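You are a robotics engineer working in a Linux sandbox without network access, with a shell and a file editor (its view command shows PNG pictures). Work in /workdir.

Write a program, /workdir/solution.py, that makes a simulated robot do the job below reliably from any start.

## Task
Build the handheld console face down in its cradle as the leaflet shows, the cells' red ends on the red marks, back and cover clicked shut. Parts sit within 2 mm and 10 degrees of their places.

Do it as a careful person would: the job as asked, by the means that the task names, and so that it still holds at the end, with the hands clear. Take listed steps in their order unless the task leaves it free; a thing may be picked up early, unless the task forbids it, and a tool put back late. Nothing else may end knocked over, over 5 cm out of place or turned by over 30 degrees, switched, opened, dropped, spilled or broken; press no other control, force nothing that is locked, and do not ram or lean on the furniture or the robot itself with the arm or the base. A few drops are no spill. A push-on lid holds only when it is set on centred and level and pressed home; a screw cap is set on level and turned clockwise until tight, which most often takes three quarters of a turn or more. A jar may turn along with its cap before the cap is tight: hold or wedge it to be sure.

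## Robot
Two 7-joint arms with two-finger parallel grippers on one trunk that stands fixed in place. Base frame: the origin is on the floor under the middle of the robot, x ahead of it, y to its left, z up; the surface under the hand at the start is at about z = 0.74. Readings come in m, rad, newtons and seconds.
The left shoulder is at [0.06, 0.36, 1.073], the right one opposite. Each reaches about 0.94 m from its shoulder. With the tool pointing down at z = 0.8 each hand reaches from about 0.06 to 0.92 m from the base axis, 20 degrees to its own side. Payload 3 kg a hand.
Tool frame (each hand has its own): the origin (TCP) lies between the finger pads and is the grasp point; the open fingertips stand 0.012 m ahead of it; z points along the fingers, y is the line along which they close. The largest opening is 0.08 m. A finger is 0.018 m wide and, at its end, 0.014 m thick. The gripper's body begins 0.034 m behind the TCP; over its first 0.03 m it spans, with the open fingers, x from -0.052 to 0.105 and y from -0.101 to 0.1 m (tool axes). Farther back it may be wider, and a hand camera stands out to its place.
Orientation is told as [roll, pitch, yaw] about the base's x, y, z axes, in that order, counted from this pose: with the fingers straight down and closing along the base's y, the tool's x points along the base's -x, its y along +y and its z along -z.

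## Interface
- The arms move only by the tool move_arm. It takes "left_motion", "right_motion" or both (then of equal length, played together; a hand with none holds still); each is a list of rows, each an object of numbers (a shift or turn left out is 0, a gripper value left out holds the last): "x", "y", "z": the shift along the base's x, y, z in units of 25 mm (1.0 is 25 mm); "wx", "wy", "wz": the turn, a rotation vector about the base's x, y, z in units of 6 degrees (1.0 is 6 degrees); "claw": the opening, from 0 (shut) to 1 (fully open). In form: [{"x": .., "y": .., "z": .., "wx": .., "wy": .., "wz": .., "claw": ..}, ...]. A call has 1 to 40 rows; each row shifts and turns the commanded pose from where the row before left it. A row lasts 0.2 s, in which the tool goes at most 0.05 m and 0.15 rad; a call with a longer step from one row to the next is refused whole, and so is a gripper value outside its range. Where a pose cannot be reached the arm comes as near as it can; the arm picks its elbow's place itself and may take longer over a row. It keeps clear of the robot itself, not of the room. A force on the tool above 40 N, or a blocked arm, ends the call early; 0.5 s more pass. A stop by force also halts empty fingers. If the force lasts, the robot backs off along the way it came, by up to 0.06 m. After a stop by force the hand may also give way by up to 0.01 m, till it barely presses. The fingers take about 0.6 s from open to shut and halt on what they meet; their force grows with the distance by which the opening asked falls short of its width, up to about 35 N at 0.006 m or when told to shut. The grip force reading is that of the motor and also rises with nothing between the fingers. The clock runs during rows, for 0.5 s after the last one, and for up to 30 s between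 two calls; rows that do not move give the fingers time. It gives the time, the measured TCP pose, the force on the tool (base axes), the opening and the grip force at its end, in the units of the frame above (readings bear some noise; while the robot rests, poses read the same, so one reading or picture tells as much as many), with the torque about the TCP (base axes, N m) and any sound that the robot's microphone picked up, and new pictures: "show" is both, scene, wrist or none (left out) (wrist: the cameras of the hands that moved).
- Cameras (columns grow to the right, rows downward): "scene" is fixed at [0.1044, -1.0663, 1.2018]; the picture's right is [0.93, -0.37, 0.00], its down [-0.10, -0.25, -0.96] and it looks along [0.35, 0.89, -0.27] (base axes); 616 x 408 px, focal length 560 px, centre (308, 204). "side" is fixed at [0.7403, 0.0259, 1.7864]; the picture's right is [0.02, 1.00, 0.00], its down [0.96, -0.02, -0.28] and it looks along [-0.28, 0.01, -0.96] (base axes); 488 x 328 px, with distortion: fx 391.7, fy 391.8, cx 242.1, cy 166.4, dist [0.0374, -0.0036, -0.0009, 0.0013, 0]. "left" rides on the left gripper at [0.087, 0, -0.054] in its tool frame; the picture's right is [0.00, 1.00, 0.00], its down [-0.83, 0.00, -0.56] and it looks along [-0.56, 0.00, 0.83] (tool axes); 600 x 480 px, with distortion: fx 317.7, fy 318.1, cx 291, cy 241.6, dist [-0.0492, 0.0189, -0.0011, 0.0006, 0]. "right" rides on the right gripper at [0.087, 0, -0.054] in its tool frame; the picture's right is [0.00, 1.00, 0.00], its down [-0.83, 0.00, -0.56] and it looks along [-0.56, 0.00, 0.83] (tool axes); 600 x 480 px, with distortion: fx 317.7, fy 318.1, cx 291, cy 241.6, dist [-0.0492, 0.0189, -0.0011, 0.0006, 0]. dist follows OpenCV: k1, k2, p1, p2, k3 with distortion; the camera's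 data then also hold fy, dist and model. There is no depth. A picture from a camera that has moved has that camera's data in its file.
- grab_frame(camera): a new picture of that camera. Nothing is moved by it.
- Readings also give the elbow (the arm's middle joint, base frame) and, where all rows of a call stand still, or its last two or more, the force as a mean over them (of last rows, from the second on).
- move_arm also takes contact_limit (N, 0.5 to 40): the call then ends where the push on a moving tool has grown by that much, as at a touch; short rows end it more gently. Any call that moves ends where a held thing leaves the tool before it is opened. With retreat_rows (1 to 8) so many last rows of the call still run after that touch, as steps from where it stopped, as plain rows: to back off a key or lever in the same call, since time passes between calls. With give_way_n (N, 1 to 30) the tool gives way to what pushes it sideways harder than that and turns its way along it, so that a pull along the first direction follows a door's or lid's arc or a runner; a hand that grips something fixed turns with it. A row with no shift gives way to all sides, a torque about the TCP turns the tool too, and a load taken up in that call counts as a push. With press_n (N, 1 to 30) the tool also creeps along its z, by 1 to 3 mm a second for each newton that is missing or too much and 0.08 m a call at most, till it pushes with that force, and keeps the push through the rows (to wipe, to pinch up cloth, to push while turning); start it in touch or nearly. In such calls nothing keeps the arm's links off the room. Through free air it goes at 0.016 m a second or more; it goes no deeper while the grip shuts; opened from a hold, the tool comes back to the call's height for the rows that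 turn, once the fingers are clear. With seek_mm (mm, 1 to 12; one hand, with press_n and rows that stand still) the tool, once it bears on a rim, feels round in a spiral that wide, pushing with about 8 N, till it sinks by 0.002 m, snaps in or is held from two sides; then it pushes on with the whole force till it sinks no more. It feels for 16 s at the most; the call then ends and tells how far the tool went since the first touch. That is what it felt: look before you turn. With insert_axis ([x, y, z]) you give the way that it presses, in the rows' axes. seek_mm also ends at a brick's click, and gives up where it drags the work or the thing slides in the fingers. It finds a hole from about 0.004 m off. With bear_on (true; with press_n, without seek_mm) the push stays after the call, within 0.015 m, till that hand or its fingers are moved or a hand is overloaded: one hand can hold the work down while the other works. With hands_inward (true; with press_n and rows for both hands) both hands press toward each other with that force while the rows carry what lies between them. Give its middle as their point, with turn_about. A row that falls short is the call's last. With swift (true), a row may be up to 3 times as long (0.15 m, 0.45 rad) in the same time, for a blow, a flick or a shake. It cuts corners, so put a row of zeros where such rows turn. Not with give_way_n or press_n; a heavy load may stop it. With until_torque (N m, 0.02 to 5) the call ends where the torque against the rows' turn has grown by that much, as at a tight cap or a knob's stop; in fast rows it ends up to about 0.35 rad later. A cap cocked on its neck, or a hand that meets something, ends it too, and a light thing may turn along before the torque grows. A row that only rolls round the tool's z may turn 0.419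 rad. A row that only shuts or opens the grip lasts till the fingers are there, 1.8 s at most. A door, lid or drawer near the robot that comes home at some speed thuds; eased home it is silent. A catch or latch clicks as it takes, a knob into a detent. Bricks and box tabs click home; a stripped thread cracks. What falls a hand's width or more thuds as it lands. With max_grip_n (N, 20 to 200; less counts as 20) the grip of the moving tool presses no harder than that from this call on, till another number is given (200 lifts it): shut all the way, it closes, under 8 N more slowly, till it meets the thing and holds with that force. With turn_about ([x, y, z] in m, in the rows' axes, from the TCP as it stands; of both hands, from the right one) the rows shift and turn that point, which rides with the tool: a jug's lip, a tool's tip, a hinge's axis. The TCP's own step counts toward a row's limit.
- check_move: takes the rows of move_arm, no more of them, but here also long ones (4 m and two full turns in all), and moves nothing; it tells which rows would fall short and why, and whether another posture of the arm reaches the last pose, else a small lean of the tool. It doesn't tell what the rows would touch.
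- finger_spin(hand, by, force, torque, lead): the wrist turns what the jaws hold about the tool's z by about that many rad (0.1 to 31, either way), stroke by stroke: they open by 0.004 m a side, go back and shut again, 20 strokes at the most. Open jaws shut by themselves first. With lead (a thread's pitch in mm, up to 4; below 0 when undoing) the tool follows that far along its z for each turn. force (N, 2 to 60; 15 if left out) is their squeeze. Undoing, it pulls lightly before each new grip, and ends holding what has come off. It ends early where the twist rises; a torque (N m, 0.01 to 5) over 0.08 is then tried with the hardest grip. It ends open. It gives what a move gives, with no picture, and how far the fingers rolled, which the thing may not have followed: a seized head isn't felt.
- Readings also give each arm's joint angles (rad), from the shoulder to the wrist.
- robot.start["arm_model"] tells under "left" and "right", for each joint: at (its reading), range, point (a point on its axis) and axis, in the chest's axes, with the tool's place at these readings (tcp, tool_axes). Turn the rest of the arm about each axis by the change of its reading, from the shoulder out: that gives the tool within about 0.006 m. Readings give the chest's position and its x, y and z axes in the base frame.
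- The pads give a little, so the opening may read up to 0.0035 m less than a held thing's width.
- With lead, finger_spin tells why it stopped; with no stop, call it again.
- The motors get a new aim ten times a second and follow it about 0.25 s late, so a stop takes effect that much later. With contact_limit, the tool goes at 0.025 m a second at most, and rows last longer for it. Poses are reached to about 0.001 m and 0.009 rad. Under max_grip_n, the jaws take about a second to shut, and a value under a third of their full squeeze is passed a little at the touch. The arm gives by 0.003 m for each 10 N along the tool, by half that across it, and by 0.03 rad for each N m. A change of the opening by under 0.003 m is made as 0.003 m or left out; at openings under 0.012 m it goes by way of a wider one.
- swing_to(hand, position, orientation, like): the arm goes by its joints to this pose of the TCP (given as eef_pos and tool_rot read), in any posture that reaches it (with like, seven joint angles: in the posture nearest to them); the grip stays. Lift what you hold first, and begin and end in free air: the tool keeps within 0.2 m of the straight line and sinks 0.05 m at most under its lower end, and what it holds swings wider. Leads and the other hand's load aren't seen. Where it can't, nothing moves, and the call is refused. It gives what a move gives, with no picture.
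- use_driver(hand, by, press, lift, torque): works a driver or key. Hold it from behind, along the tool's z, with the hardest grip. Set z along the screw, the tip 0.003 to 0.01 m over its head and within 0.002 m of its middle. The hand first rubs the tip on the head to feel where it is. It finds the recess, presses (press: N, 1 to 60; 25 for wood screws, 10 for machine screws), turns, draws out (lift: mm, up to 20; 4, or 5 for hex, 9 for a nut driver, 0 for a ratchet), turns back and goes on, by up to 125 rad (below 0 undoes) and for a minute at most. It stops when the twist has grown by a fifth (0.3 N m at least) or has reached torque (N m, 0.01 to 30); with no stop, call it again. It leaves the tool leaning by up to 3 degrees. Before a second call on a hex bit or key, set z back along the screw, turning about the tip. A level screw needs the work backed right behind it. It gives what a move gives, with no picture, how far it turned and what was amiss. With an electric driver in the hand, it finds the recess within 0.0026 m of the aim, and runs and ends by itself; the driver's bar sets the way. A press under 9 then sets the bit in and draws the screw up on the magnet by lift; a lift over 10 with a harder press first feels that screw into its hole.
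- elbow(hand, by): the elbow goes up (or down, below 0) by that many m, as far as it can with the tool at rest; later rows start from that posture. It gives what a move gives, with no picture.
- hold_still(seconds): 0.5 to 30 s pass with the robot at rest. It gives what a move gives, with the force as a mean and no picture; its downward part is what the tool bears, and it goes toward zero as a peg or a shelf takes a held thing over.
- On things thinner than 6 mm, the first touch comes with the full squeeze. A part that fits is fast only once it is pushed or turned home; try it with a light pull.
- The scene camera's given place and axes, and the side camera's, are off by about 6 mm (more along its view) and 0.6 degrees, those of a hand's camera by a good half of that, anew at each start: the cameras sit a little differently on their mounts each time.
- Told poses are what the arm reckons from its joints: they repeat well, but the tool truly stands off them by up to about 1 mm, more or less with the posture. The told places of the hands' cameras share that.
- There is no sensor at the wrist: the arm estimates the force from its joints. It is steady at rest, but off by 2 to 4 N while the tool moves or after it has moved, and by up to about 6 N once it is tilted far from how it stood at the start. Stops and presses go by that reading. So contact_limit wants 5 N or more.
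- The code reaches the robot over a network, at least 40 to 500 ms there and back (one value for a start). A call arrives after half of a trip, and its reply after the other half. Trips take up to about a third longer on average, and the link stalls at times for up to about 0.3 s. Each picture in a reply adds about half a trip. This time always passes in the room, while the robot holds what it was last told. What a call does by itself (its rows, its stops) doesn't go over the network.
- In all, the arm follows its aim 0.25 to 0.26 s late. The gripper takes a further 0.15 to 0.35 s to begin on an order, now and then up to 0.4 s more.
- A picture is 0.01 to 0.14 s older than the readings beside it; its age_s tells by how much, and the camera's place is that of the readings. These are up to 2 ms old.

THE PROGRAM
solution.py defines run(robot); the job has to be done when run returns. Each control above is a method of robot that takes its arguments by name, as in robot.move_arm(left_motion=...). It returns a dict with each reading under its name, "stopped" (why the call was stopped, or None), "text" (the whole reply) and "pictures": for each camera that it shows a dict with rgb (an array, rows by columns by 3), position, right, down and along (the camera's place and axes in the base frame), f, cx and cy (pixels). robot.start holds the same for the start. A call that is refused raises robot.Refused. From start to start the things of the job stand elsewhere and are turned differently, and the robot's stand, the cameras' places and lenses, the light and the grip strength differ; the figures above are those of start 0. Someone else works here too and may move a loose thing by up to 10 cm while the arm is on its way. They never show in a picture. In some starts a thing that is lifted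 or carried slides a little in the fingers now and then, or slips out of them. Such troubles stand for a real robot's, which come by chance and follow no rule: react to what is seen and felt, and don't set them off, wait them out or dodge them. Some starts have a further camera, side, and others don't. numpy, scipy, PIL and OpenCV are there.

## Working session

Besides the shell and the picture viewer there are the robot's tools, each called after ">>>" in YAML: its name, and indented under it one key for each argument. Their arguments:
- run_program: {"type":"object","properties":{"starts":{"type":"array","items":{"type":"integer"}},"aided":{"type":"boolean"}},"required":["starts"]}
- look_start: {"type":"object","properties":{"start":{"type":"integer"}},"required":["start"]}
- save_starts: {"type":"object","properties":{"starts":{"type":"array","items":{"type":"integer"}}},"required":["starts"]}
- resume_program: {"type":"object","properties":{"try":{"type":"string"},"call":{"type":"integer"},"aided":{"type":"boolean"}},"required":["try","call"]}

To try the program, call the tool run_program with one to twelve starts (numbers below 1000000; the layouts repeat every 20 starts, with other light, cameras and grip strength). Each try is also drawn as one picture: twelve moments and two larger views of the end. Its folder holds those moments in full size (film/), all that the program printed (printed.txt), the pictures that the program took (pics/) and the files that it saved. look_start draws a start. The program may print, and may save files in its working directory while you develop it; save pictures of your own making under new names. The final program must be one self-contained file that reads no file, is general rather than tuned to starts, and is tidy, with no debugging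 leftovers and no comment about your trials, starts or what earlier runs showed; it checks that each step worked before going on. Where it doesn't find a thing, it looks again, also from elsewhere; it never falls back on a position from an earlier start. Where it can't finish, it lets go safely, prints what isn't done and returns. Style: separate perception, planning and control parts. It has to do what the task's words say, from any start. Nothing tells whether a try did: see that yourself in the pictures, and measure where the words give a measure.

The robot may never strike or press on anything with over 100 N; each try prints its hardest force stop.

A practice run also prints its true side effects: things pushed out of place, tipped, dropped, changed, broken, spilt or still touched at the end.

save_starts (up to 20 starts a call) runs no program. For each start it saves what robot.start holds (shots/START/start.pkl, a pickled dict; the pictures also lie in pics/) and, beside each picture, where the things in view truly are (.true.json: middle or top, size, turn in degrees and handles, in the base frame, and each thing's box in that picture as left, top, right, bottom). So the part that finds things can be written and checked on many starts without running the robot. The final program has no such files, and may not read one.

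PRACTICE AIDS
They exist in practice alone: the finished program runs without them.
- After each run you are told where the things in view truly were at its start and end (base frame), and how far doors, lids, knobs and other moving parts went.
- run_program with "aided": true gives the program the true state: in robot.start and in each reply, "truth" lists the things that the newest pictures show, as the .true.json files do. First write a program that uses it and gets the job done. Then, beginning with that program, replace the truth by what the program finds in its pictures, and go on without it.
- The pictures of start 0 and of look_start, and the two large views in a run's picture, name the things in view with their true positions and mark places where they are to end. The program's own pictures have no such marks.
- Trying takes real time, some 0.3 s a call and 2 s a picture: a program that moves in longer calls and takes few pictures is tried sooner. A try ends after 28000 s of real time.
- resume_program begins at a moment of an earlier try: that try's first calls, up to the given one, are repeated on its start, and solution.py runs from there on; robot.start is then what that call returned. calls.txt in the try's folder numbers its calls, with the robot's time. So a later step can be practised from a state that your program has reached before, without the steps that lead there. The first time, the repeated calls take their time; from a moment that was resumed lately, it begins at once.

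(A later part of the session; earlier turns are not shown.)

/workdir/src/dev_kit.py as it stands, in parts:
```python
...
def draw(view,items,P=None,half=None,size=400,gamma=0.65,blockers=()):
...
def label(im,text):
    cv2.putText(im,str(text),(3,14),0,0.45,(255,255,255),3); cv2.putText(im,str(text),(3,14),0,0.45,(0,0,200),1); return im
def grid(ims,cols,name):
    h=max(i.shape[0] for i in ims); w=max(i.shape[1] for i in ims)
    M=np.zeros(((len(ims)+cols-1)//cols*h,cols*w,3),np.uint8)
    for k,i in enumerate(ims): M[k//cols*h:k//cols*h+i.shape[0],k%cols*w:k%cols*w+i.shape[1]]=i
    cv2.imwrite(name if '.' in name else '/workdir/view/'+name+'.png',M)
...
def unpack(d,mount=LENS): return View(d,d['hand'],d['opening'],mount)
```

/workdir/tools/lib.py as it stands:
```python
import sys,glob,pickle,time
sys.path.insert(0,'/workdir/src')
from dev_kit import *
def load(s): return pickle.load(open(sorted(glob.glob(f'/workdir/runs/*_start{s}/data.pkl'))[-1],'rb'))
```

View /workdir/view/a.png

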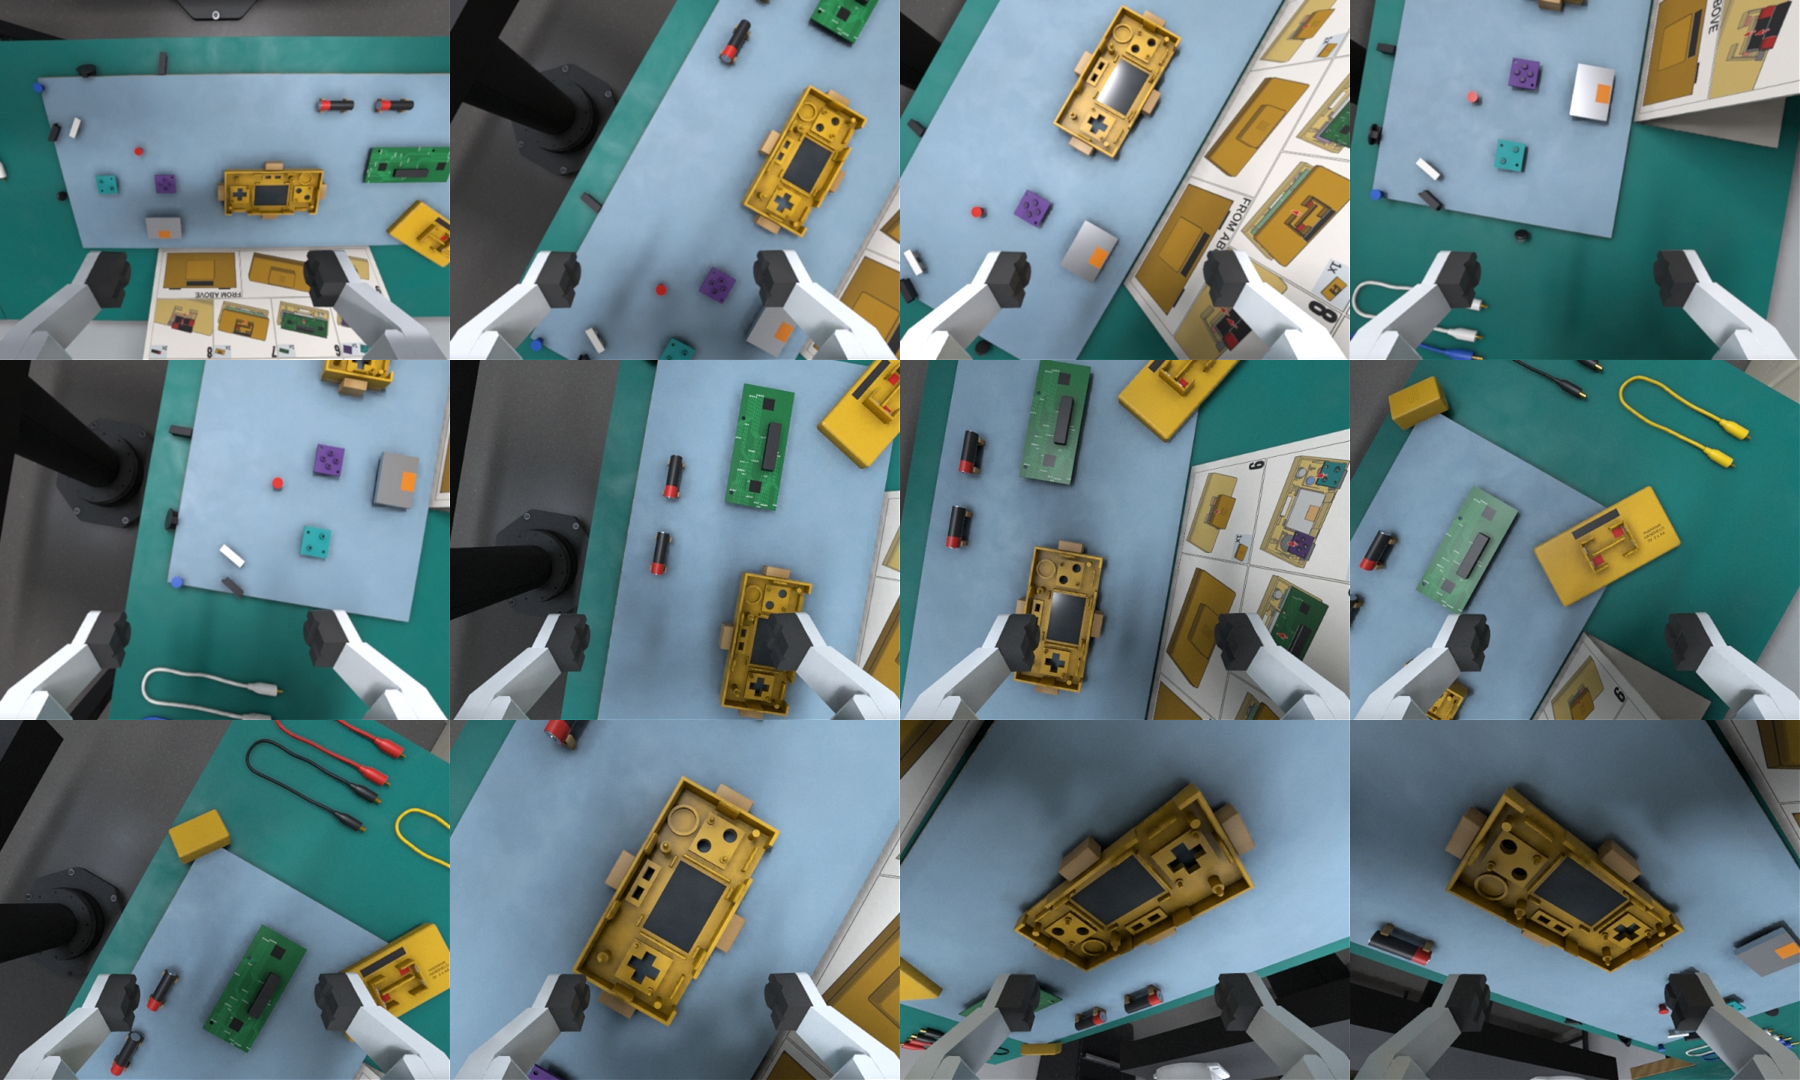

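View /workdir/view/b.png

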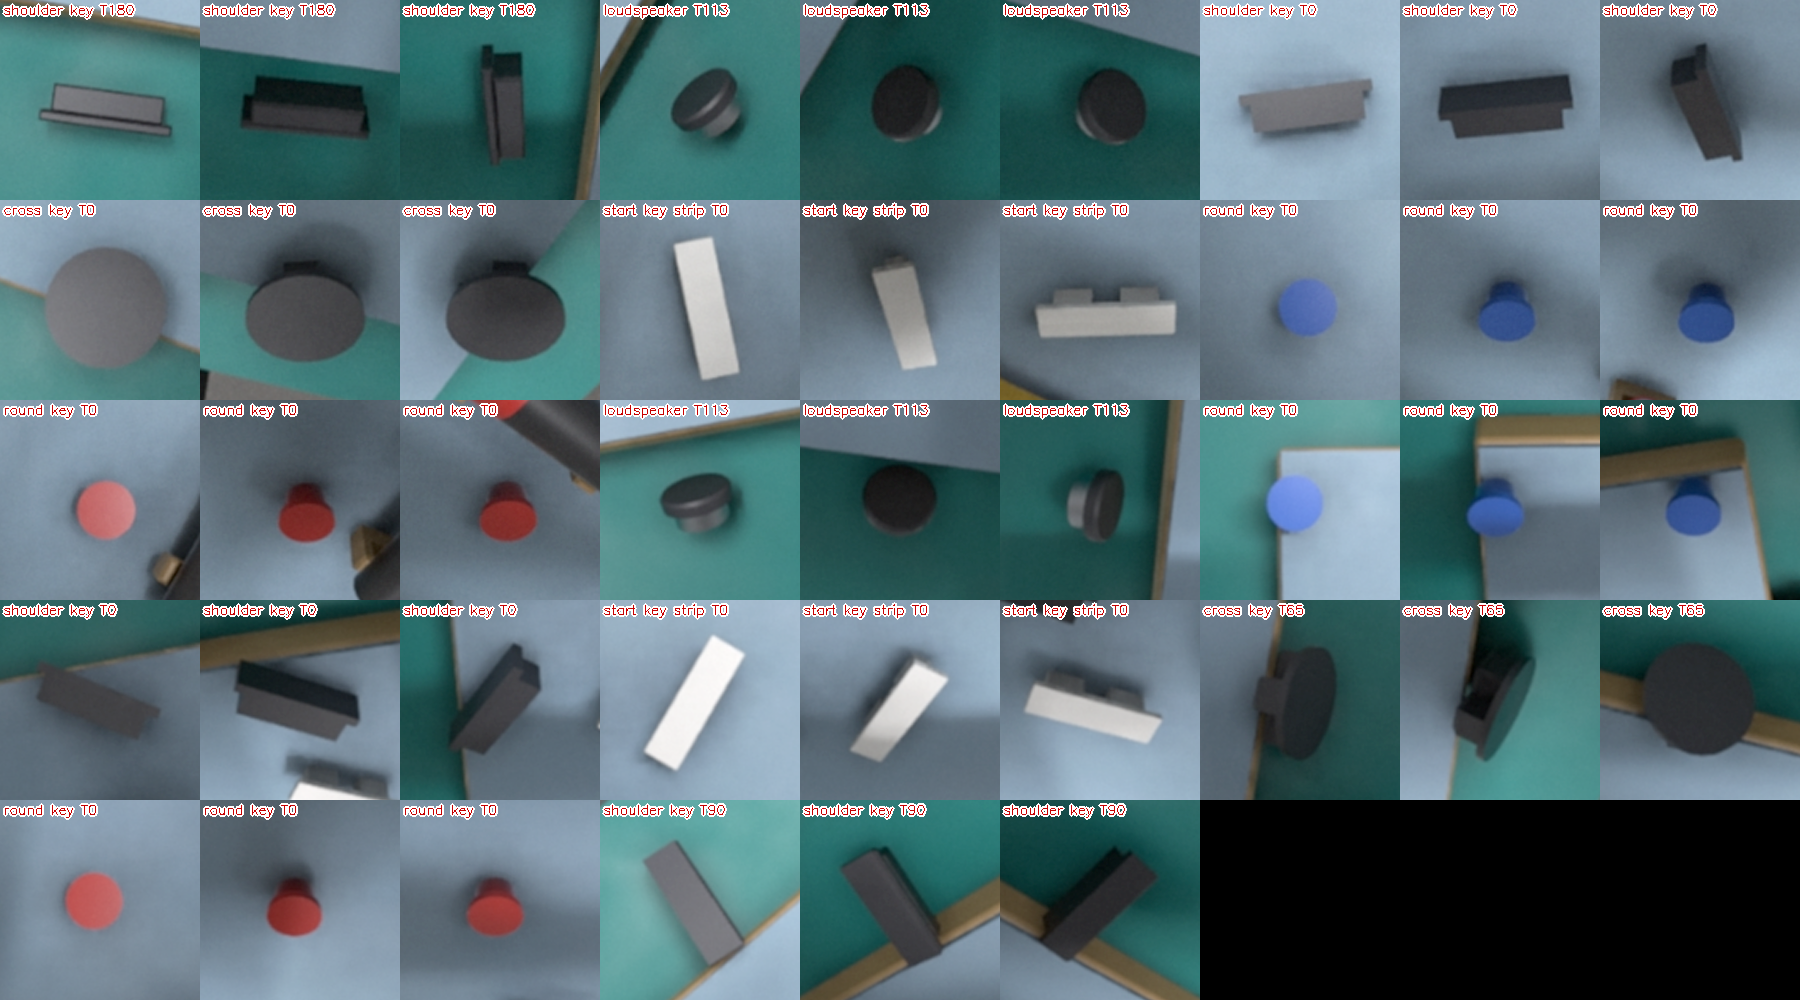

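```bash
cd /workdir; cat > tools/v2.py <<'E'
from lib import *
ims=[]
def gain(im): 
    g=im.astype(float); return np.clip(255*(g/np.percentile(g,70))**0.8*0.75,0,255).astype(np.uint8)
for s in(6,18):
  for c in load(s)['close']:
    t=c['thing']
    if 'shoulder' in t['name'] and (t['tilt'] or s==6): ims+=[label(gain(draw(unpack(d),[],1000*np.array(t['centre']),19,500,gamma=1)),t['name']+' T%d'%t['tilt']) for d in c['views']]
grid(ims,3,'a')
E
python3 tools/v2.py
```

```text
(no output)
```

View /workdir/view/a.png

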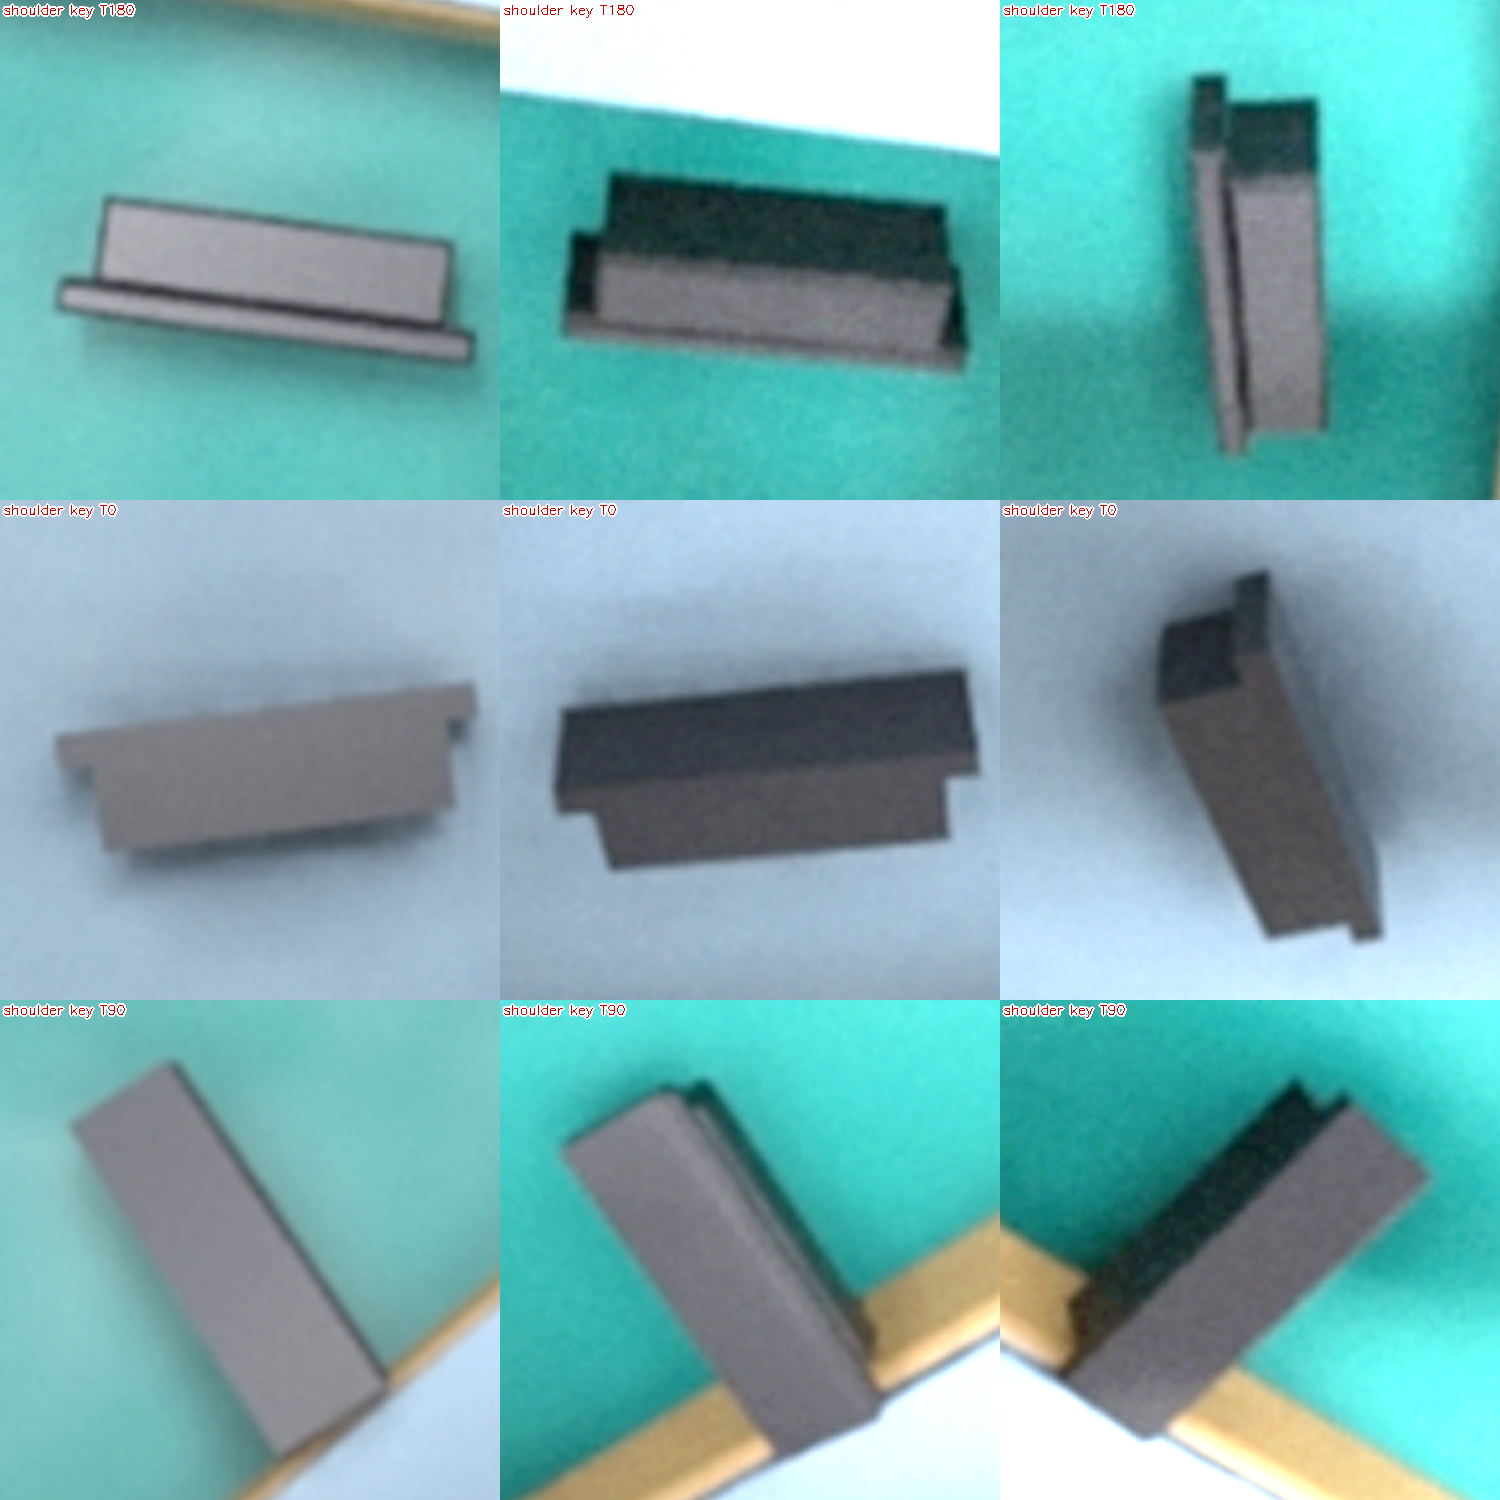

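>>> run_program:
  starts: [21,22,23,27,28,29,31,32,33,34,35,37]
  aided: true

```text
start 21: the program ran to its end; ended at 182 s after 54 calls; force stops 0; side effects: none; picture: runs/012_start21/film.png
truly, at the start (base frame, m): cross key middle [0.512, -0.396, 0.759], turned -167.0 degrees; round key middle [0.616, -0.04, 0.759], turned 13.0 degrees; round key middle [0.571, -0.392, 0.759], turned 82.0 degrees; start key strip middle [0.607, -0.149, 0.759], turned 141.0 degrees; shoulder key middle [0.599, -0.104, 0.759], turned 80.0 degrees; shoulder key middle [0.57, -0.304, 0.759], turned 51.0 degrees; rubber pad middle [0.672, -0.239, 0.764], turned -90.0 degrees; rubber pad middle [0.672, -0.339, 0.764], turned -90.0 degrees; screen module middle [0.757, -0.249, 0.764], turned -90.0 degrees; loudspeaker middle [0.831, -0.358, 0.744], turned 104.0 degrees; circuit board middle [0.642, 0.171, 0.767], turned -90.0 degrees; back shell middle [0.779, 0.232, 0.765], turned 13.0 degrees; penlight cell middle [0.546, 0.116, 0.766], turned -90.0 degrees; penlight cell middle [0.546, 0.026, 0.766], turned -90.0 degrees; cell cover middle [0.517, 0.274, 0.763], turned -117.0 degrees; handheld project board middle [0.657, -0.059, 0.754], turned -90.0 degrees
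truly, at the end (base frame, m): cross key middle [0.512, -0.396, 0.759], turned -167.0 degrees; round key middle [0.616, -0.04, 0.759], turned 13.0 degrees; round key middle [0.571, -0.392, 0.759], turned 82.0 degrees; start key strip middle [0.607, -0.149, 0.759], turned 141.0 degrees; shoulder key middle [0.599, -0.104, 0.759], turned 80.0 degrees; shoulder key middle [0.57, -0.304, 0.759], turned 51.0 degrees; rubber pad middle [0.672, -0.239, 0.764], turned -90.0 degrees; rubber pad middle [0.672, -0.339, 0.764], turned -90.0 degrees; screen module middle [0.757, -0.249, 0.764], turned -90.0 degrees; loudspeaker middle [0.867, -0.408, 0.744], turned 102.0 degrees; circuit board middle [0.642, 0.171, 0.767], turned -90.0 degrees; back shell middle [0.779, 0.232, 0.765], turned 13.0 degrees; penlight cell middle [0.546, 0.116, 0.766], turned -90.0 degrees; penlight cell middle [0.546, 0.026, 0.766], turned -90.0 degrees; cell cover middle [0.517, 0.274, 0.763], turned -117.0 degrees; power plug middle [0.649, 0.412, 0.746], turned -90.0 degrees
every row is in reach t 181.0 11

start 22: the program ran to its end; ended at 206 s after 69 calls; force stops 0; side effects: none; picture: runs/012_start22/film.png
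truly, at the start (base frame, m): cross key middle [0.676, -0.242, 0.745], turned -102.0 degrees; round key middle [0.54, -0.051, 0.745], turned -125.0 degrees; round key middle [0.582, 0.177, 0.759], turned 89.0 degrees; start key strip middle [0.56, -0.185, 0.759], turned -1.0 degrees; shoulder key middle [0.647, 0.107, 0.759], turned -154.0 degrees; shoulder key middle [0.639, -0.188, 0.759], turned -50.0 degrees; rubber pad middle [0.722, -0.039, 0.764], turned -90.0 degrees; rubber pad middle [0.722, -0.139, 0.764], turned -90.0 degrees; screen module middle [0.807, -0.049, 0.764], turned -90.0 degrees; loudspeaker middle [0.859, -0.094, 0.758], turned -139.0 degrees; circuit board middle [0.692, 0.371, 0.767], turned -90.0 degrees; back shell middle [0.825, 0.454, 0.765], turned 81.0 degrees; penlight cell middle [0.596, 0.316, 0.766], turned -90.0 degrees; penlight cell middle [0.596, 0.226, 0.766], turned -90.0 degrees; cell cover middle [0.561, 0.424, 0.763], turned 63.0 degrees; patch lead middle [0.605, -0.356, 0.743]
truly, at the end (base frame, m): cross key middle [0.676, -0.242, 0.745], turned -102.0 degrees; round key middle [0.54, -0.051, 0.745], turned -125.0 degrees; round key middle [0.582, 0.177, 0.759], turned 89.0 degrees; start key strip middle [0.56, -0.185, 0.759], turned -1.0 degrees; shoulder key middle [0.647, 0.107, 0.759], turned -154.0 degrees; shoulder key middle [0.639, -0.188, 0.759], turned -50.0 degrees; rubber pad middle [0.722, -0.039, 0.764], turned -90.0 degrees; rubber pad middle [0.722, -0.139, 0.764], turned -90.0 degrees; screen module middle [0.807, -0.049, 0.764], turned -90.0 degrees; loudspeaker middle [0.859, -0.094, 0.758], turned -139.0 degrees; circuit board middle [0.692, 0.371, 0.767], turned -90.0 degrees; back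 shell middle [0.825, 0.454, 0.765], turned 81.0 degrees; penlight cell middle [0.596, 0.316, 0.766], turned -90.0 degrees; penlight cell middle [0.596, 0.226, 0.766], turned -90.0 degrees; cell cover middle [0.561, 0.424, 0.763], turned 63.0 degrees; handheld project board middle [0.707, 0.141, 0.754], turned -90.0 degrees
every row is in reach t 206.0 15

start 23: the program ran to its end; ended at 152 s after 54 calls; force stops 0; side effects: none; picture: runs/012_start23/film.png
truly, at the start (base frame, m): cross key middle [0.511, 0.033, 0.759], turned -160.0 degrees; round key middle [0.542, -0.067, 0.759], turned 14.0 degrees; start key strip middle [0.392, -0.285, 0.744], turned 85.0 degrees; shoulder key middle [0.391, -0.166, 0.753], turned -171.0 degrees; shoulder key middle [0.455, -0.333, 0.745], turned 0.0 degrees; rubber pad middle [0.572, -0.139, 0.764], turned -90.0 degrees; rubber pad middle [0.572, -0.239, 0.764], turned -90.0 degrees; screen module middle [0.657, -0.149, 0.764], turned -90.0 degrees; loudspeaker middle [0.703, -0.259, 0.758], turned 7.0 degrees; circuit board middle [0.542, 0.271, 0.767], turned -90.0 degrees; back shell middle [0.663, 0.369, 0.765], turned 95.0 degrees; penlight cell middle [0.446, 0.216, 0.766], turned -90.0 degrees; penlight cell middle [0.446, 0.126, 0.766], turned -90.0 degrees; cell cover middle [0.406, 0.385, 0.757], turned 56.0 degrees; phono plug middle [0.549, -0.435, 0.746], turned -90.0 degrees; phono plug middle [0.549, -0.477, 0.746], turned -90.0 degrees
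truly, at the end (base frame, m): cross key middle [0.511, 0.033, 0.759], turned -160.0 degrees; round key middle [0.542, -0.067, 0.759], turned 14.0 degrees; round key middle [0.391, 0.25, 0.746], turned 143.0 degrees; start key strip middle [0.392, -0.285, 0.744], turned 85.0 degrees; shoulder key middle [0.391, -0.166, 0.753], turned -171.0 degrees; shoulder key middle [0.541, -0.361, 0.745], turned 0.0 degrees; rubber pad middle [0.572, -0.139, 0.764], turned -90.0 degrees; rubber pad middle [0.572, -0.239, 0.764], turned -90.0 degrees; screen module middle [0.657, -0.149, 0.764], turned -90.0 degrees; loudspeaker middle [0.703, -0.259, 0.758], turned 7.0 degrees; circuit board middle [0.542, 0.271, 0.767], turned -90.0 degrees; back shell middle [0.663, 0.369, 0.765], turned 95.0 degrees; penlight cell middle [0.446, 0.216, 0.766], turned -90.0 degrees; penlight cell middle [0.446, 0.126, 0.766], turned -90.0 degrees; cell cover middle [0.406, 0.385, 0.757], turned 56.0 degrees; handheld project board middle [0.557, 0.041, 0.754], turned -90.0 degrees
every row is in reach t 151.4 11

start 27: the program ran to its end; ended at 186 s after 60 calls; force stops 0; side effects: none; picture: runs/012_start27/film.png
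truly, at the start (base frame, m): cross key middle [0.589, 0.017, 0.759], turned 103.0 degrees; round key middle [0.514, -0.072, 0.759], turned -157.0 degrees; round key middle [0.597, 0.089, 0.759], turned -21.0 degrees; start key strip middle [0.549, -0.383, 0.744], turned -168.0 degrees; shoulder key middle [0.602, -0.124, 0.759], turned 9.0 degrees; shoulder key middle [0.513, -0.332, 0.759], turned 41.0 degrees; rubber pad middle [0.672, -0.189, 0.764], turned -90.0 degrees; rubber pad middle [0.672, -0.289, 0.764], turned -90.0 degrees; screen module middle [0.757, -0.199, 0.764], turned -90.0 degrees; loudspeaker middle [0.765, 0.012, 0.758], turned -77.0 degrees; circuit board middle [0.642, 0.221, 0.767], turned -90.0 degrees; back shell middle [0.775, 0.308, 0.765], turned -7.0 degrees; penlight cell middle [0.546, 0.166, 0.766], turned -90.0 degrees; penlight cell middle [0.546, 0.076, 0.766], turned -90.0 degrees; cell cover middle [0.515, 0.251, 0.763], turned -148.0 degrees; front shell middle [0.687, -0.009, 0.77], turned -90.0 degrees
truly, at the end (base frame, m): cross key middle [0.589, 0.017, 0.759], turned 103.0 degrees; round key middle [0.514, -0.072, 0.759], turned -157.0 degrees; round key middle [0.597, 0.089, 0.759], turned -21.0 degrees; start key strip middle [0.549, -0.383, 0.744], turned -168.0 degrees; shoulder key middle [0.602, -0.124, 0.759], turned 9.0 degrees; shoulder key middle [0.513, -0.332, 0.759], turned 41.0 degrees; rubber pad middle [0.672, -0.189, 0.764], turned -90.0 degrees; rubber pad middle [0.672, -0.289, 0.764], turned -90.0 degrees; screen module middle [0.757, -0.199, 0.764], turned -90.0 degrees; loudspeaker middle [0.765, 0.012, 0.758], turned -77.0 degrees; circuit board middle [0.642, 0.221, 0.767], turned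 -90.0 degrees; back shell middle [0.775, 0.308, 0.765], turned -7.0 degrees; penlight cell middle [0.546, 0.166, 0.766], turned -90.0 degrees; penlight cell middle [0.546, 0.076, 0.766], turned -90.0 degrees; cell cover middle [0.515, 0.251, 0.763], turned -148.0 degrees; handheld project board middle [0.657, -0.009, 0.754], turned -90.0 degrees
every row is in reach t 185.4 13

start 28: the program ran to its end; ended at 162 s after 60 calls; force stops 0; side effects: none; picture: runs/012_start28/film.png
truly, at the start (base frame, m): cross key middle [0.443, -0.073, 0.751], turned -87.0 degrees; round key middle [0.565, 0.132, 0.759], turned -105.0 degrees; round key middle [0.528, -0.02, 0.759], turned 158.0 degrees; start key strip middle [0.479, -0.331, 0.744], turned -41.0 degrees; shoulder key middle [0.428, 0.137, 0.745], turned -82.0 degrees; shoulder key middle [0.585, -0.18, 0.759], turned -172.0 degrees; rubber pad middle [0.622, -0.139, 0.764], turned -90.0 degrees; rubber pad middle [0.622, -0.239, 0.764], turned -90.0 degrees; screen module middle [0.707, -0.149, 0.764], turned -90.0 degrees; loudspeaker middle [0.72, -0.296, 0.758], turned 81.0 degrees; circuit board middle [0.592, 0.271, 0.767], turned -90.0 degrees; back shell middle [0.706, 0.362, 0.765], turned 103.0 degrees; penlight cell middle [0.496, 0.216, 0.766], turned -90.0 degrees; penlight cell middle [0.496, 0.126, 0.766], turned -90.0 degrees; cell cover middle [0.579, 0.41, 0.759], turned -7.0 degrees; front shell middle [0.637, 0.041, 0.77], turned -90.0 degrees
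truly, at the end (base frame, m): cross key middle [0.443, -0.073, 0.751], turned -87.0 degrees; round key middle [0.565, 0.132, 0.759], turned -105.0 degrees; round key middle [0.528, -0.02, 0.759], turned 158.0 degrees; start key strip middle [0.479, -0.331, 0.744], turned -41.0 degrees; shoulder key middle [0.428, 0.137, 0.745], turned -82.0 degrees; shoulder key middle [0.585, -0.18, 0.759], turned -172.0 degrees; rubber pad middle [0.622, -0.139, 0.764], turned -90.0 degrees; rubber pad middle [0.622, -0.239, 0.764], turned -90.0 degrees; screen module middle [0.707, -0.149, 0.764], turned -90.0 degrees; loudspeaker middle [0.72, -0.296, 0.758], turned 81.0 degrees; circuit board middle [0.592, 0.271, 0.767], turned -90.0 degrees; back shell middle [0.706, 0.362, 0.765], turned 103.0 degrees; penlight cell middle [0.497, 0.219, 0.766], turned -91.0 degrees; penlight cell middle [0.493, 0.168, 0.764], turned -79.0 degrees; cell cover middle [0.579, 0.41, 0.759], turned -7.0 degrees; handheld project board middle [0.607, 0.041, 0.754], turned -90.0 degrees
every row is in reach t 162.3 13

start 29: the program ran to its end; ended at 156 s after 57 calls; force stops 0; side effects: none; picture: runs/012_start29/film.png
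truly, at the start (base frame, m): cross key middle [0.407, 0.037, 0.759], turned 176.0 degrees; round key middle [0.451, -0.032, 0.759], turned -23.0 degrees; round key middle [0.405, 0.202, 0.759], turned -35.0 degrees; start key strip middle [0.517, -0.158, 0.759], turned -104.0 degrees; shoulder key middle [0.395, -0.245, 0.754], turned 168.0 degrees; shoulder key middle [0.465, 0.047, 0.759], turned -137.0 degrees; rubber pad middle [0.572, -0.089, 0.764], turned -90.0 degrees; rubber pad middle [0.572, -0.189, 0.764], turned -90.0 degrees; screen module middle [0.657, -0.099, 0.764], turned -90.0 degrees; loudspeaker middle [0.69, -0.236, 0.758], turned 96.0 degrees; circuit board middle [0.542, 0.321, 0.767], turned -90.0 degrees; back shell middle [0.647, 0.321, 0.765], turned -90.0 degrees; penlight cell middle [0.446, 0.266, 0.766], turned -90.0 degrees; penlight cell middle [0.446, 0.176, 0.766], turned -90.0 degrees; cell cover middle [0.45, 0.348, 0.763], turned 136.0 degrees; handheld leaflet middle [0.813, 0.091, 0.873], turned -90.0 degrees
truly, at the end (base frame, m): cross key middle [0.407, 0.037, 0.759], turned 176.0 degrees; round key middle [0.451, -0.032, 0.759], turned -23.0 degrees; round key middle [0.405, 0.202, 0.759], turned -35.0 degrees; start key strip middle [0.517, -0.158, 0.759], turned -104.0 degrees; shoulder key middle [0.395, -0.245, 0.754], turned 168.0 degrees; shoulder key middle [0.465, 0.047, 0.759], turned -137.0 degrees; rubber pad middle [0.572, -0.089, 0.764], turned -90.0 degrees; rubber pad middle [0.572, -0.189, 0.764], turned -90.0 degrees; screen module middle [0.657, -0.099, 0.764], turned -90.0 degrees; loudspeaker middle [0.69, -0.236, 0.758], turned 96.0 degrees; circuit board middle [0.542, 0.321, 0.767],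 turned -90.0 degrees; back shell middle [0.647, 0.321, 0.765], turned -90.0 degrees; penlight cell middle [0.446, 0.266, 0.766], turned -90.0 degrees; penlight cell middle [0.446, 0.176, 0.766], turned -90.0 degrees; cell cover middle [0.45, 0.348, 0.763], turned 136.0 degrees; handheld project board middle [0.557, 0.091, 0.754], turned -90.0 degrees
every row is in reach t 156.1 12

start 31: the program ran to its end; ended at 164 s after 57 calls; force stops 0; side effects: none; picture: runs/012_start31/film.png
truly, at the start (base frame, m): cross key middle [0.577, -0.154, 0.759], turned -109.0 degrees; round key middle [0.65, -0.151, 0.759], turned 29.0 degrees; round key middle [0.565, -0.097, 0.759], turned 14.0 degrees; start key strip middle [0.547, -0.343, 0.744], turned -90.0 degrees; shoulder key middle [0.565, 0.034, 0.759], turned -104.0 degrees; shoulder key middle [0.664, -0.321, 0.759], turned 37.0 degrees; rubber pad middle [0.722, -0.239, 0.764], turned -90.0 degrees; rubber pad middle [0.722, -0.339, 0.764], turned -90.0 degrees; screen module middle [0.807, -0.249, 0.764], turned -90.0 degrees; loudspeaker middle [0.773, -0.184, 0.758], turned -65.0 degrees; circuit board middle [0.692, 0.171, 0.767], turned -90.0 degrees; back shell middle [0.825, 0.233, 0.765], turned 158.0 degrees; penlight cell middle [0.596, 0.116, 0.766], turned -90.0 degrees; penlight cell middle [0.596, 0.026, 0.766], turned -90.0 degrees; cell cover middle [0.54, 0.206, 0.759], turned 115.0 degrees; front shell middle [0.737, -0.059, 0.77], turned -90.0 degrees
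truly, at the end (base frame, m): cross key middle [0.577, -0.154, 0.759], turned -109.0 degrees; round key middle [0.65, -0.151, 0.759], turned 29.0 degrees; round key middle [0.565, -0.097, 0.759], turned 14.0 degrees; start key strip middle [0.547, -0.343, 0.744], turned -90.0 degrees; shoulder key middle [0.565, 0.034, 0.759], turned -104.0 degrees; shoulder key middle [0.664, -0.321, 0.759], turned 37.0 degrees; rubber pad middle [0.722, -0.239, 0.764], turned -90.0 degrees; rubber pad middle [0.722, -0.339, 0.764], turned -90.0 degrees; screen module middle [0.807, -0.249, 0.764], turned -90.0 degrees; loudspeaker middle [0.773, -0.184, 0.758], turned -65.0 degrees; circuit board middle [0.692, 0.171, 0.767], turned -90.0 degrees; back shell middle [0.825, 0.233, 0.765], turned 158.0 degrees; penlight cell middle [0.596, 0.116, 0.766], turned -90.0 degrees; penlight cell middle [0.596, 0.026, 0.766], turned -90.0 degrees; cell cover middle [0.54, 0.206, 0.759], turned 115.0 degrees; patch lead middle [0.605, 0.433, 0.743]
every row is in reach t 163.9 11

start 32: the program ran to its end; ended at 155 s after 57 calls; force stops 0; side effects: none; picture: runs/012_start32/film.png
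truly, at the start (base frame, m): cross key middle [0.488, -0.009, 0.745], turned -169.0 degrees; round key middle [0.601, -0.365, 0.759], turned 101.0 degrees; round key middle [0.576, -0.146, 0.759], turned 144.0 degrees; start key strip middle [0.587, -0.067, 0.759], turned -133.0 degrees; shoulder key middle [0.564, -0.334, 0.759], turned -173.0 degrees; shoulder key middle [0.479, -0.36, 0.744], turned 94.0 degrees; rubber pad middle [0.672, -0.189, 0.764], turned -90.0 degrees; rubber pad middle [0.672, -0.289, 0.764], turned -90.0 degrees; screen module middle [0.757, -0.199, 0.764], turned -90.0 degrees; loudspeaker middle [0.718, -0.395, 0.744], turned -20.0 degrees; circuit board middle [0.642, 0.221, 0.767], turned -90.0 degrees; back shell middle [0.755, 0.22, 0.765], turned -90.0 degrees; penlight cell middle [0.546, 0.166, 0.766], turned -90.0 degrees; penlight cell middle [0.546, 0.076, 0.766], turned -90.0 degrees; cell cover middle [0.488, 0.163, 0.759], turned 161.0 degrees; front shell middle [0.687, -0.009, 0.77], turned -90.0 degrees
truly, at the end (base frame, m): cross key middle [0.488, -0.009, 0.745], turned -169.0 degrees; round key middle [0.601, -0.365, 0.759], turned 101.0 degrees; round key middle [0.576, -0.146, 0.759], turned 144.0 degrees; start key strip middle [0.587, -0.067, 0.759], turned -133.0 degrees; shoulder key middle [0.564, -0.334, 0.759], turned -173.0 degrees; shoulder key middle [0.479, -0.36, 0.744], turned 94.0 degrees; rubber pad middle [0.672, -0.189, 0.764], turned -90.0 degrees; rubber pad middle [0.672, -0.289, 0.764], turned -90.0 degrees; screen module middle [0.757, -0.199, 0.764], turned -90.0 degrees; loudspeaker middle [0.718, -0.395, 0.744], turned -20.0 degrees; circuit board middle [0.642, 0.221, 0.767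], turned -90.0 degrees; back shell middle [0.755, 0.22, 0.765], turned -90.0 degrees; penlight cell middle [0.546, 0.166, 0.766], turned -90.0 degrees; penlight cell middle [0.546, 0.076, 0.766], turned -90.0 degrees; cell cover middle [0.488, 0.163, 0.759], turned 161.0 degrees; handheld project board middle [0.657, -0.009, 0.754], turned -90.0 degrees
every row is in reach t 154.6 12

start 33: the program ran to its end; ended at 183 s after 57 calls; force stops 0; side effects: none; picture: runs/012_start33/film.png
truly, at the start (base frame, m): cross key middle [0.534, 0.09, 0.745], turned 85.0 degrees; round key middle [0.595, -0.067, 0.759], turned 59.0 degrees; round key middle [0.67, -0.235, 0.759], turned 112.0 degrees; start key strip middle [0.555, -0.06, 0.759], turned -43.0 degrees; shoulder key middle [0.656, 0.062, 0.759], turned 80.0 degrees; shoulder key middle [0.539, -0.167, 0.745], turned 71.0 degrees; rubber pad middle [0.722, -0.089, 0.764], turned -90.0 degrees; rubber pad middle [0.722, -0.189, 0.764], turned -90.0 degrees; screen module middle [0.807, -0.099, 0.764], turned -90.0 degrees; loudspeaker middle [0.799, -0.258, 0.758], turned -166.0 degrees; circuit board middle [0.692, 0.321, 0.767], turned -90.0 degrees; back shell middle [0.785, 0.314, 0.765], turned -88.0 degrees; penlight cell middle [0.596, 0.266, 0.766], turned -90.0 degrees; penlight cell middle [0.596, 0.176, 0.766], turned -90.0 degrees; cell cover middle [0.651, 0.433, 0.763], turned -169.0 degrees; handheld project board middle [0.707, 0.091, 0.754], turned -90.0 degrees
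truly, at the end (base frame, m): cross key middle [0.528, 0.06, 0.745], turned 85.0 degrees; round key middle [0.595, -0.067, 0.759], turned 59.0 degrees; round key middle [0.67, -0.235, 0.759], turned 112.0 degrees; start key strip middle [0.555, -0.06, 0.759], turned -43.0 degrees; shoulder key middle [0.656, 0.062, 0.759], turned 80.0 degrees; shoulder key middle [0.539, -0.167, 0.745], turned 71.0 degrees; rubber pad middle [0.722, -0.089, 0.764], turned -90.0 degrees; rubber pad middle [0.722, -0.189, 0.764], turned -90.0 degrees; screen module middle [0.807, -0.099, 0.764], turned -90.0 degrees; loudspeaker middle [0.799, -0.258, 0.758], turned -166.0 degrees; circuit board middle [0.692, 0.321, 0.767], turned -90.0 degrees; back shell middle [0.785, 0.314, 0.765], turned -88.0 degrees; penlight cell middle [0.596, 0.266, 0.766], turned -90.0 degrees; penlight cell middle [0.596, 0.176, 0.766], turned -90.0 degrees; cell cover middle [0.651, 0.433, 0.763], turned -169.0 degrees; power plug middle [0.699, 0.562, 0.746], turned -90.0 degrees
every row is in reach t 182.1 11

start 34: the program ran to its end; ended at 160 s after 60 calls; force stops 0; side effects: none; picture: runs/012_start34/film.png
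truly, at the start (base frame, m): cross key middle [0.491, 0.132, 0.759], turned 118.0 degrees; round key middle [0.411, -0.172, 0.759], turned -88.0 degrees; round key middle [0.434, -0.009, 0.759], turned -100.0 degrees; start key strip middle [0.486, -0.334, 0.744], turned 177.0 degrees; shoulder key middle [0.48, -0.05, 0.759], turned 93.0 degrees; shoulder key middle [0.413, 0.067, 0.759], turned 27.0 degrees; rubber pad middle [0.572, -0.139, 0.764], turned -90.0 degrees; rubber pad middle [0.572, -0.239, 0.764], turned -90.0 degrees; screen module middle [0.657, -0.149, 0.764], turned -90.0 degrees; loudspeaker middle [0.691, -0.262, 0.758], turned -69.0 degrees; circuit board middle [0.542, 0.271, 0.767], turned -90.0 degrees; back shell middle [0.636, 0.336, 0.765], turned -97.0 degrees; penlight cell middle [0.446, 0.216, 0.766], turned -90.0 degrees; penlight cell middle [0.446, 0.126, 0.766], turned -90.0 degrees; cell cover middle [0.395, 0.288, 0.761], turned 152.0 degrees; handheld leaflet middle [0.813, 0.041, 0.873], turned -90.0 degrees
truly, at the end (base frame, m): cross key middle [0.491, 0.132, 0.759], turned 118.0 degrees; round key middle [0.411, -0.172, 0.759], turned -88.0 degrees; round key middle [0.434, -0.009, 0.759], turned -100.0 degrees; start key strip middle [0.486, -0.334, 0.744], turned 177.0 degrees; shoulder key middle [0.48, -0.05, 0.759], turned 93.0 degrees; shoulder key middle [0.413, 0.067, 0.759], turned 27.0 degrees; rubber pad middle [0.572, -0.139, 0.764], turned -90.0 degrees; rubber pad middle [0.572, -0.239, 0.764], turned -90.0 degrees; screen module middle [0.657, -0.149, 0.764], turned -90.0 degrees; loudspeaker middle [0.691, -0.262, 0.758], turned -69.0 degrees; circuit board middle [0.542, 0.271, 0.767], turned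 -90.0 degrees; back shell middle [0.636, 0.336, 0.765], turned -97.0 degrees; penlight cell middle [0.446, 0.216, 0.766], turned -90.0 degrees; penlight cell middle [0.446, 0.126, 0.766], turned -90.0 degrees; cell cover middle [0.395, 0.288, 0.761], turned 152.0 degrees; handheld project board middle [0.557, 0.041, 0.754], turned -90.0 degrees
every row is in reach t 159.5 13

start 35: the program ran to its end; ended at 181 s after 60 calls; force stops 0; side effects: none; picture: runs/012_start35/film.png
truly, at the start (base frame, m): cross key middle [0.676, -0.289, 0.745], turned -17.0 degrees; round key middle [0.497, 0.127, 0.759], turned 107.0 degrees; round key middle [0.441, 0.135, 0.759], turned -178.0 degrees; start key strip middle [0.445, -0.007, 0.759], turned 100.0 degrees; shoulder key middle [0.44, -0.385, 0.744], turned -52.0 degrees; shoulder key middle [0.383, -0.055, 0.759], turned 7.0 degrees; rubber pad middle [0.522, -0.189, 0.764], turned -90.0 degrees; rubber pad middle [0.522, -0.289, 0.764], turned -90.0 degrees; screen module middle [0.607, -0.199, 0.764], turned -90.0 degrees; loudspeaker middle [0.566, -0.135, 0.758], turned 91.0 degrees; circuit board middle [0.492, 0.221, 0.767], turned -90.0 degrees; back shell middle [0.597, 0.221, 0.765], turned -90.0 degrees; penlight cell middle [0.396, 0.166, 0.766], turned -90.0 degrees; penlight cell middle [0.396, 0.076, 0.766], turned -90.0 degrees; cell cover middle [0.397, 0.35, 0.763], turned 0.0 degrees; handheld leaflet middle [0.774, 0.037, 0.873], turned -90.0 degrees
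truly, at the end (base frame, m): cross key middle [0.676, -0.289, 0.745], turned -17.0 degrees; round key middle [0.497, 0.127, 0.759], turned 107.0 degrees; round key middle [0.441, 0.135, 0.759], turned -178.0 degrees; start key strip middle [0.445, -0.007, 0.759], turned 100.0 degrees; shoulder key middle [0.44, -0.385, 0.744], turned -52.0 degrees; shoulder key middle [0.383, -0.055, 0.759], turned 7.0 degrees; rubber pad middle [0.522, -0.189, 0.764], turned -90.0 degrees; rubber pad middle [0.522, -0.289, 0.764], turned -90.0 degrees; screen module middle [0.607, -0.199, 0.764], turned -90.0 degrees; loudspeaker middle [0.566, -0.135, 0.758], turned 91.0 degrees; circuit board middle [0.492, 0.221, 0.767], turned -90.0 degrees; back shell middle [0.597, 0.221, 0.765], turned -90.0 degrees; penlight cell middle [0.396, 0.166, 0.766], turned -90.0 degrees; penlight cell middle [0.396, 0.076, 0.766], turned -90.0 degrees; cell cover middle [0.397, 0.35, 0.763], turned 0.0 degrees; front shell middle [0.537, -0.009, 0.77], turned -90.0 degrees
every row is in reach t 180.7 13

start 37: the program ran to its end; ended at 211 s after 69 calls; force stops 0; side effects: none; picture: runs/012_start37/film.png
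truly, at the start (base frame, m): cross key middle [0.506, -0.028, 0.759], turned 140.0 degrees; round key middle [0.465, 0.309, 0.759], turned -32.0 degrees; round key middle [0.459, 0.279, 0.759], turned 55.0 degrees; start key strip middle [0.509, -0.21, 0.759], turned -57.0 degrees; shoulder key middle [0.512, 0.124, 0.759], turned -46.0 degrees; shoulder key middle [0.435, -0.275, 0.744], turned 175.0 degrees; rubber pad middle [0.622, -0.089, 0.764], turned -90.0 degrees; rubber pad middle [0.622, -0.189, 0.764], turned -90.0 degrees; screen module middle [0.707, -0.099, 0.764], turned -90.0 degrees; loudspeaker middle [0.623, -0.265, 0.758], turned 52.0 degrees; circuit board middle [0.592, 0.321, 0.767], turned -90.0 degrees; back shell middle [0.697, 0.321, 0.765], turned -90.0 degrees; penlight cell middle [0.496, 0.266, 0.766], turned -90.0 degrees; penlight cell middle [0.496, 0.176, 0.766], turned -90.0 degrees; cell cover middle [0.473, 0.365, 0.763], turned 167.0 degrees; front shell middle [0.637, 0.091, 0.77], turned -90.0 degrees
truly, at the end (base frame, m): cross key middle [0.506, -0.028, 0.759], turned 140.0 degrees; round key middle [0.465, 0.309, 0.759], turned -32.0 degrees; round key middle [0.459, 0.279, 0.759], turned 55.0 degrees; start key strip middle [0.509, -0.21, 0.759], turned -57.0 degrees; shoulder key middle [0.512, 0.124, 0.759], turned -46.0 degrees; shoulder key middle [0.428, -0.339, 0.744], turned 175.0 degrees; rubber pad middle [0.622, -0.089, 0.764], turned -90.0 degrees; rubber pad middle [0.622, -0.189, 0.764], turned -90.0 degrees; screen module middle [0.707, -0.099, 0.764], turned -90.0 degrees; loudspeaker middle [0.623, -0.265, 0.758], turned 52.0 degrees; circuit board middle [0.592, 0.321, 0.767], turned -90.0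 degrees; back shell middle [0.697, 0.321, 0.765], turned -90.0 degrees; penlight cell middle [0.496, 0.266, 0.766], turned -90.0 degrees; penlight cell middle [0.496, 0.176, 0.766], turned -90.0 degrees; cell cover middle [0.473, 0.365, 0.763], turned 167.0 degrees; handheld project board middle [0.607, 0.091, 0.754], turned -90.0 degrees
every row is in reach t 210.7 16
```

```bash
cd /workdir; cat runs/012*/printed.txt
```

```text
every row is in reach t 181.0 11
every row is in reach t 206.0 15
every row is in reach t 151.4 11
every row is in reach t 185.4 13
every row is in reach t 162.3 13
every row is in reach t 156.1 12
every row is in reach t 163.9 11
every row is in reach t 154.6 12
every row is in reach t 182.1 11
every row is in reach t 159.5 13
every row is in reach t 180.7 13
every row is in reach t 210.7 16
```

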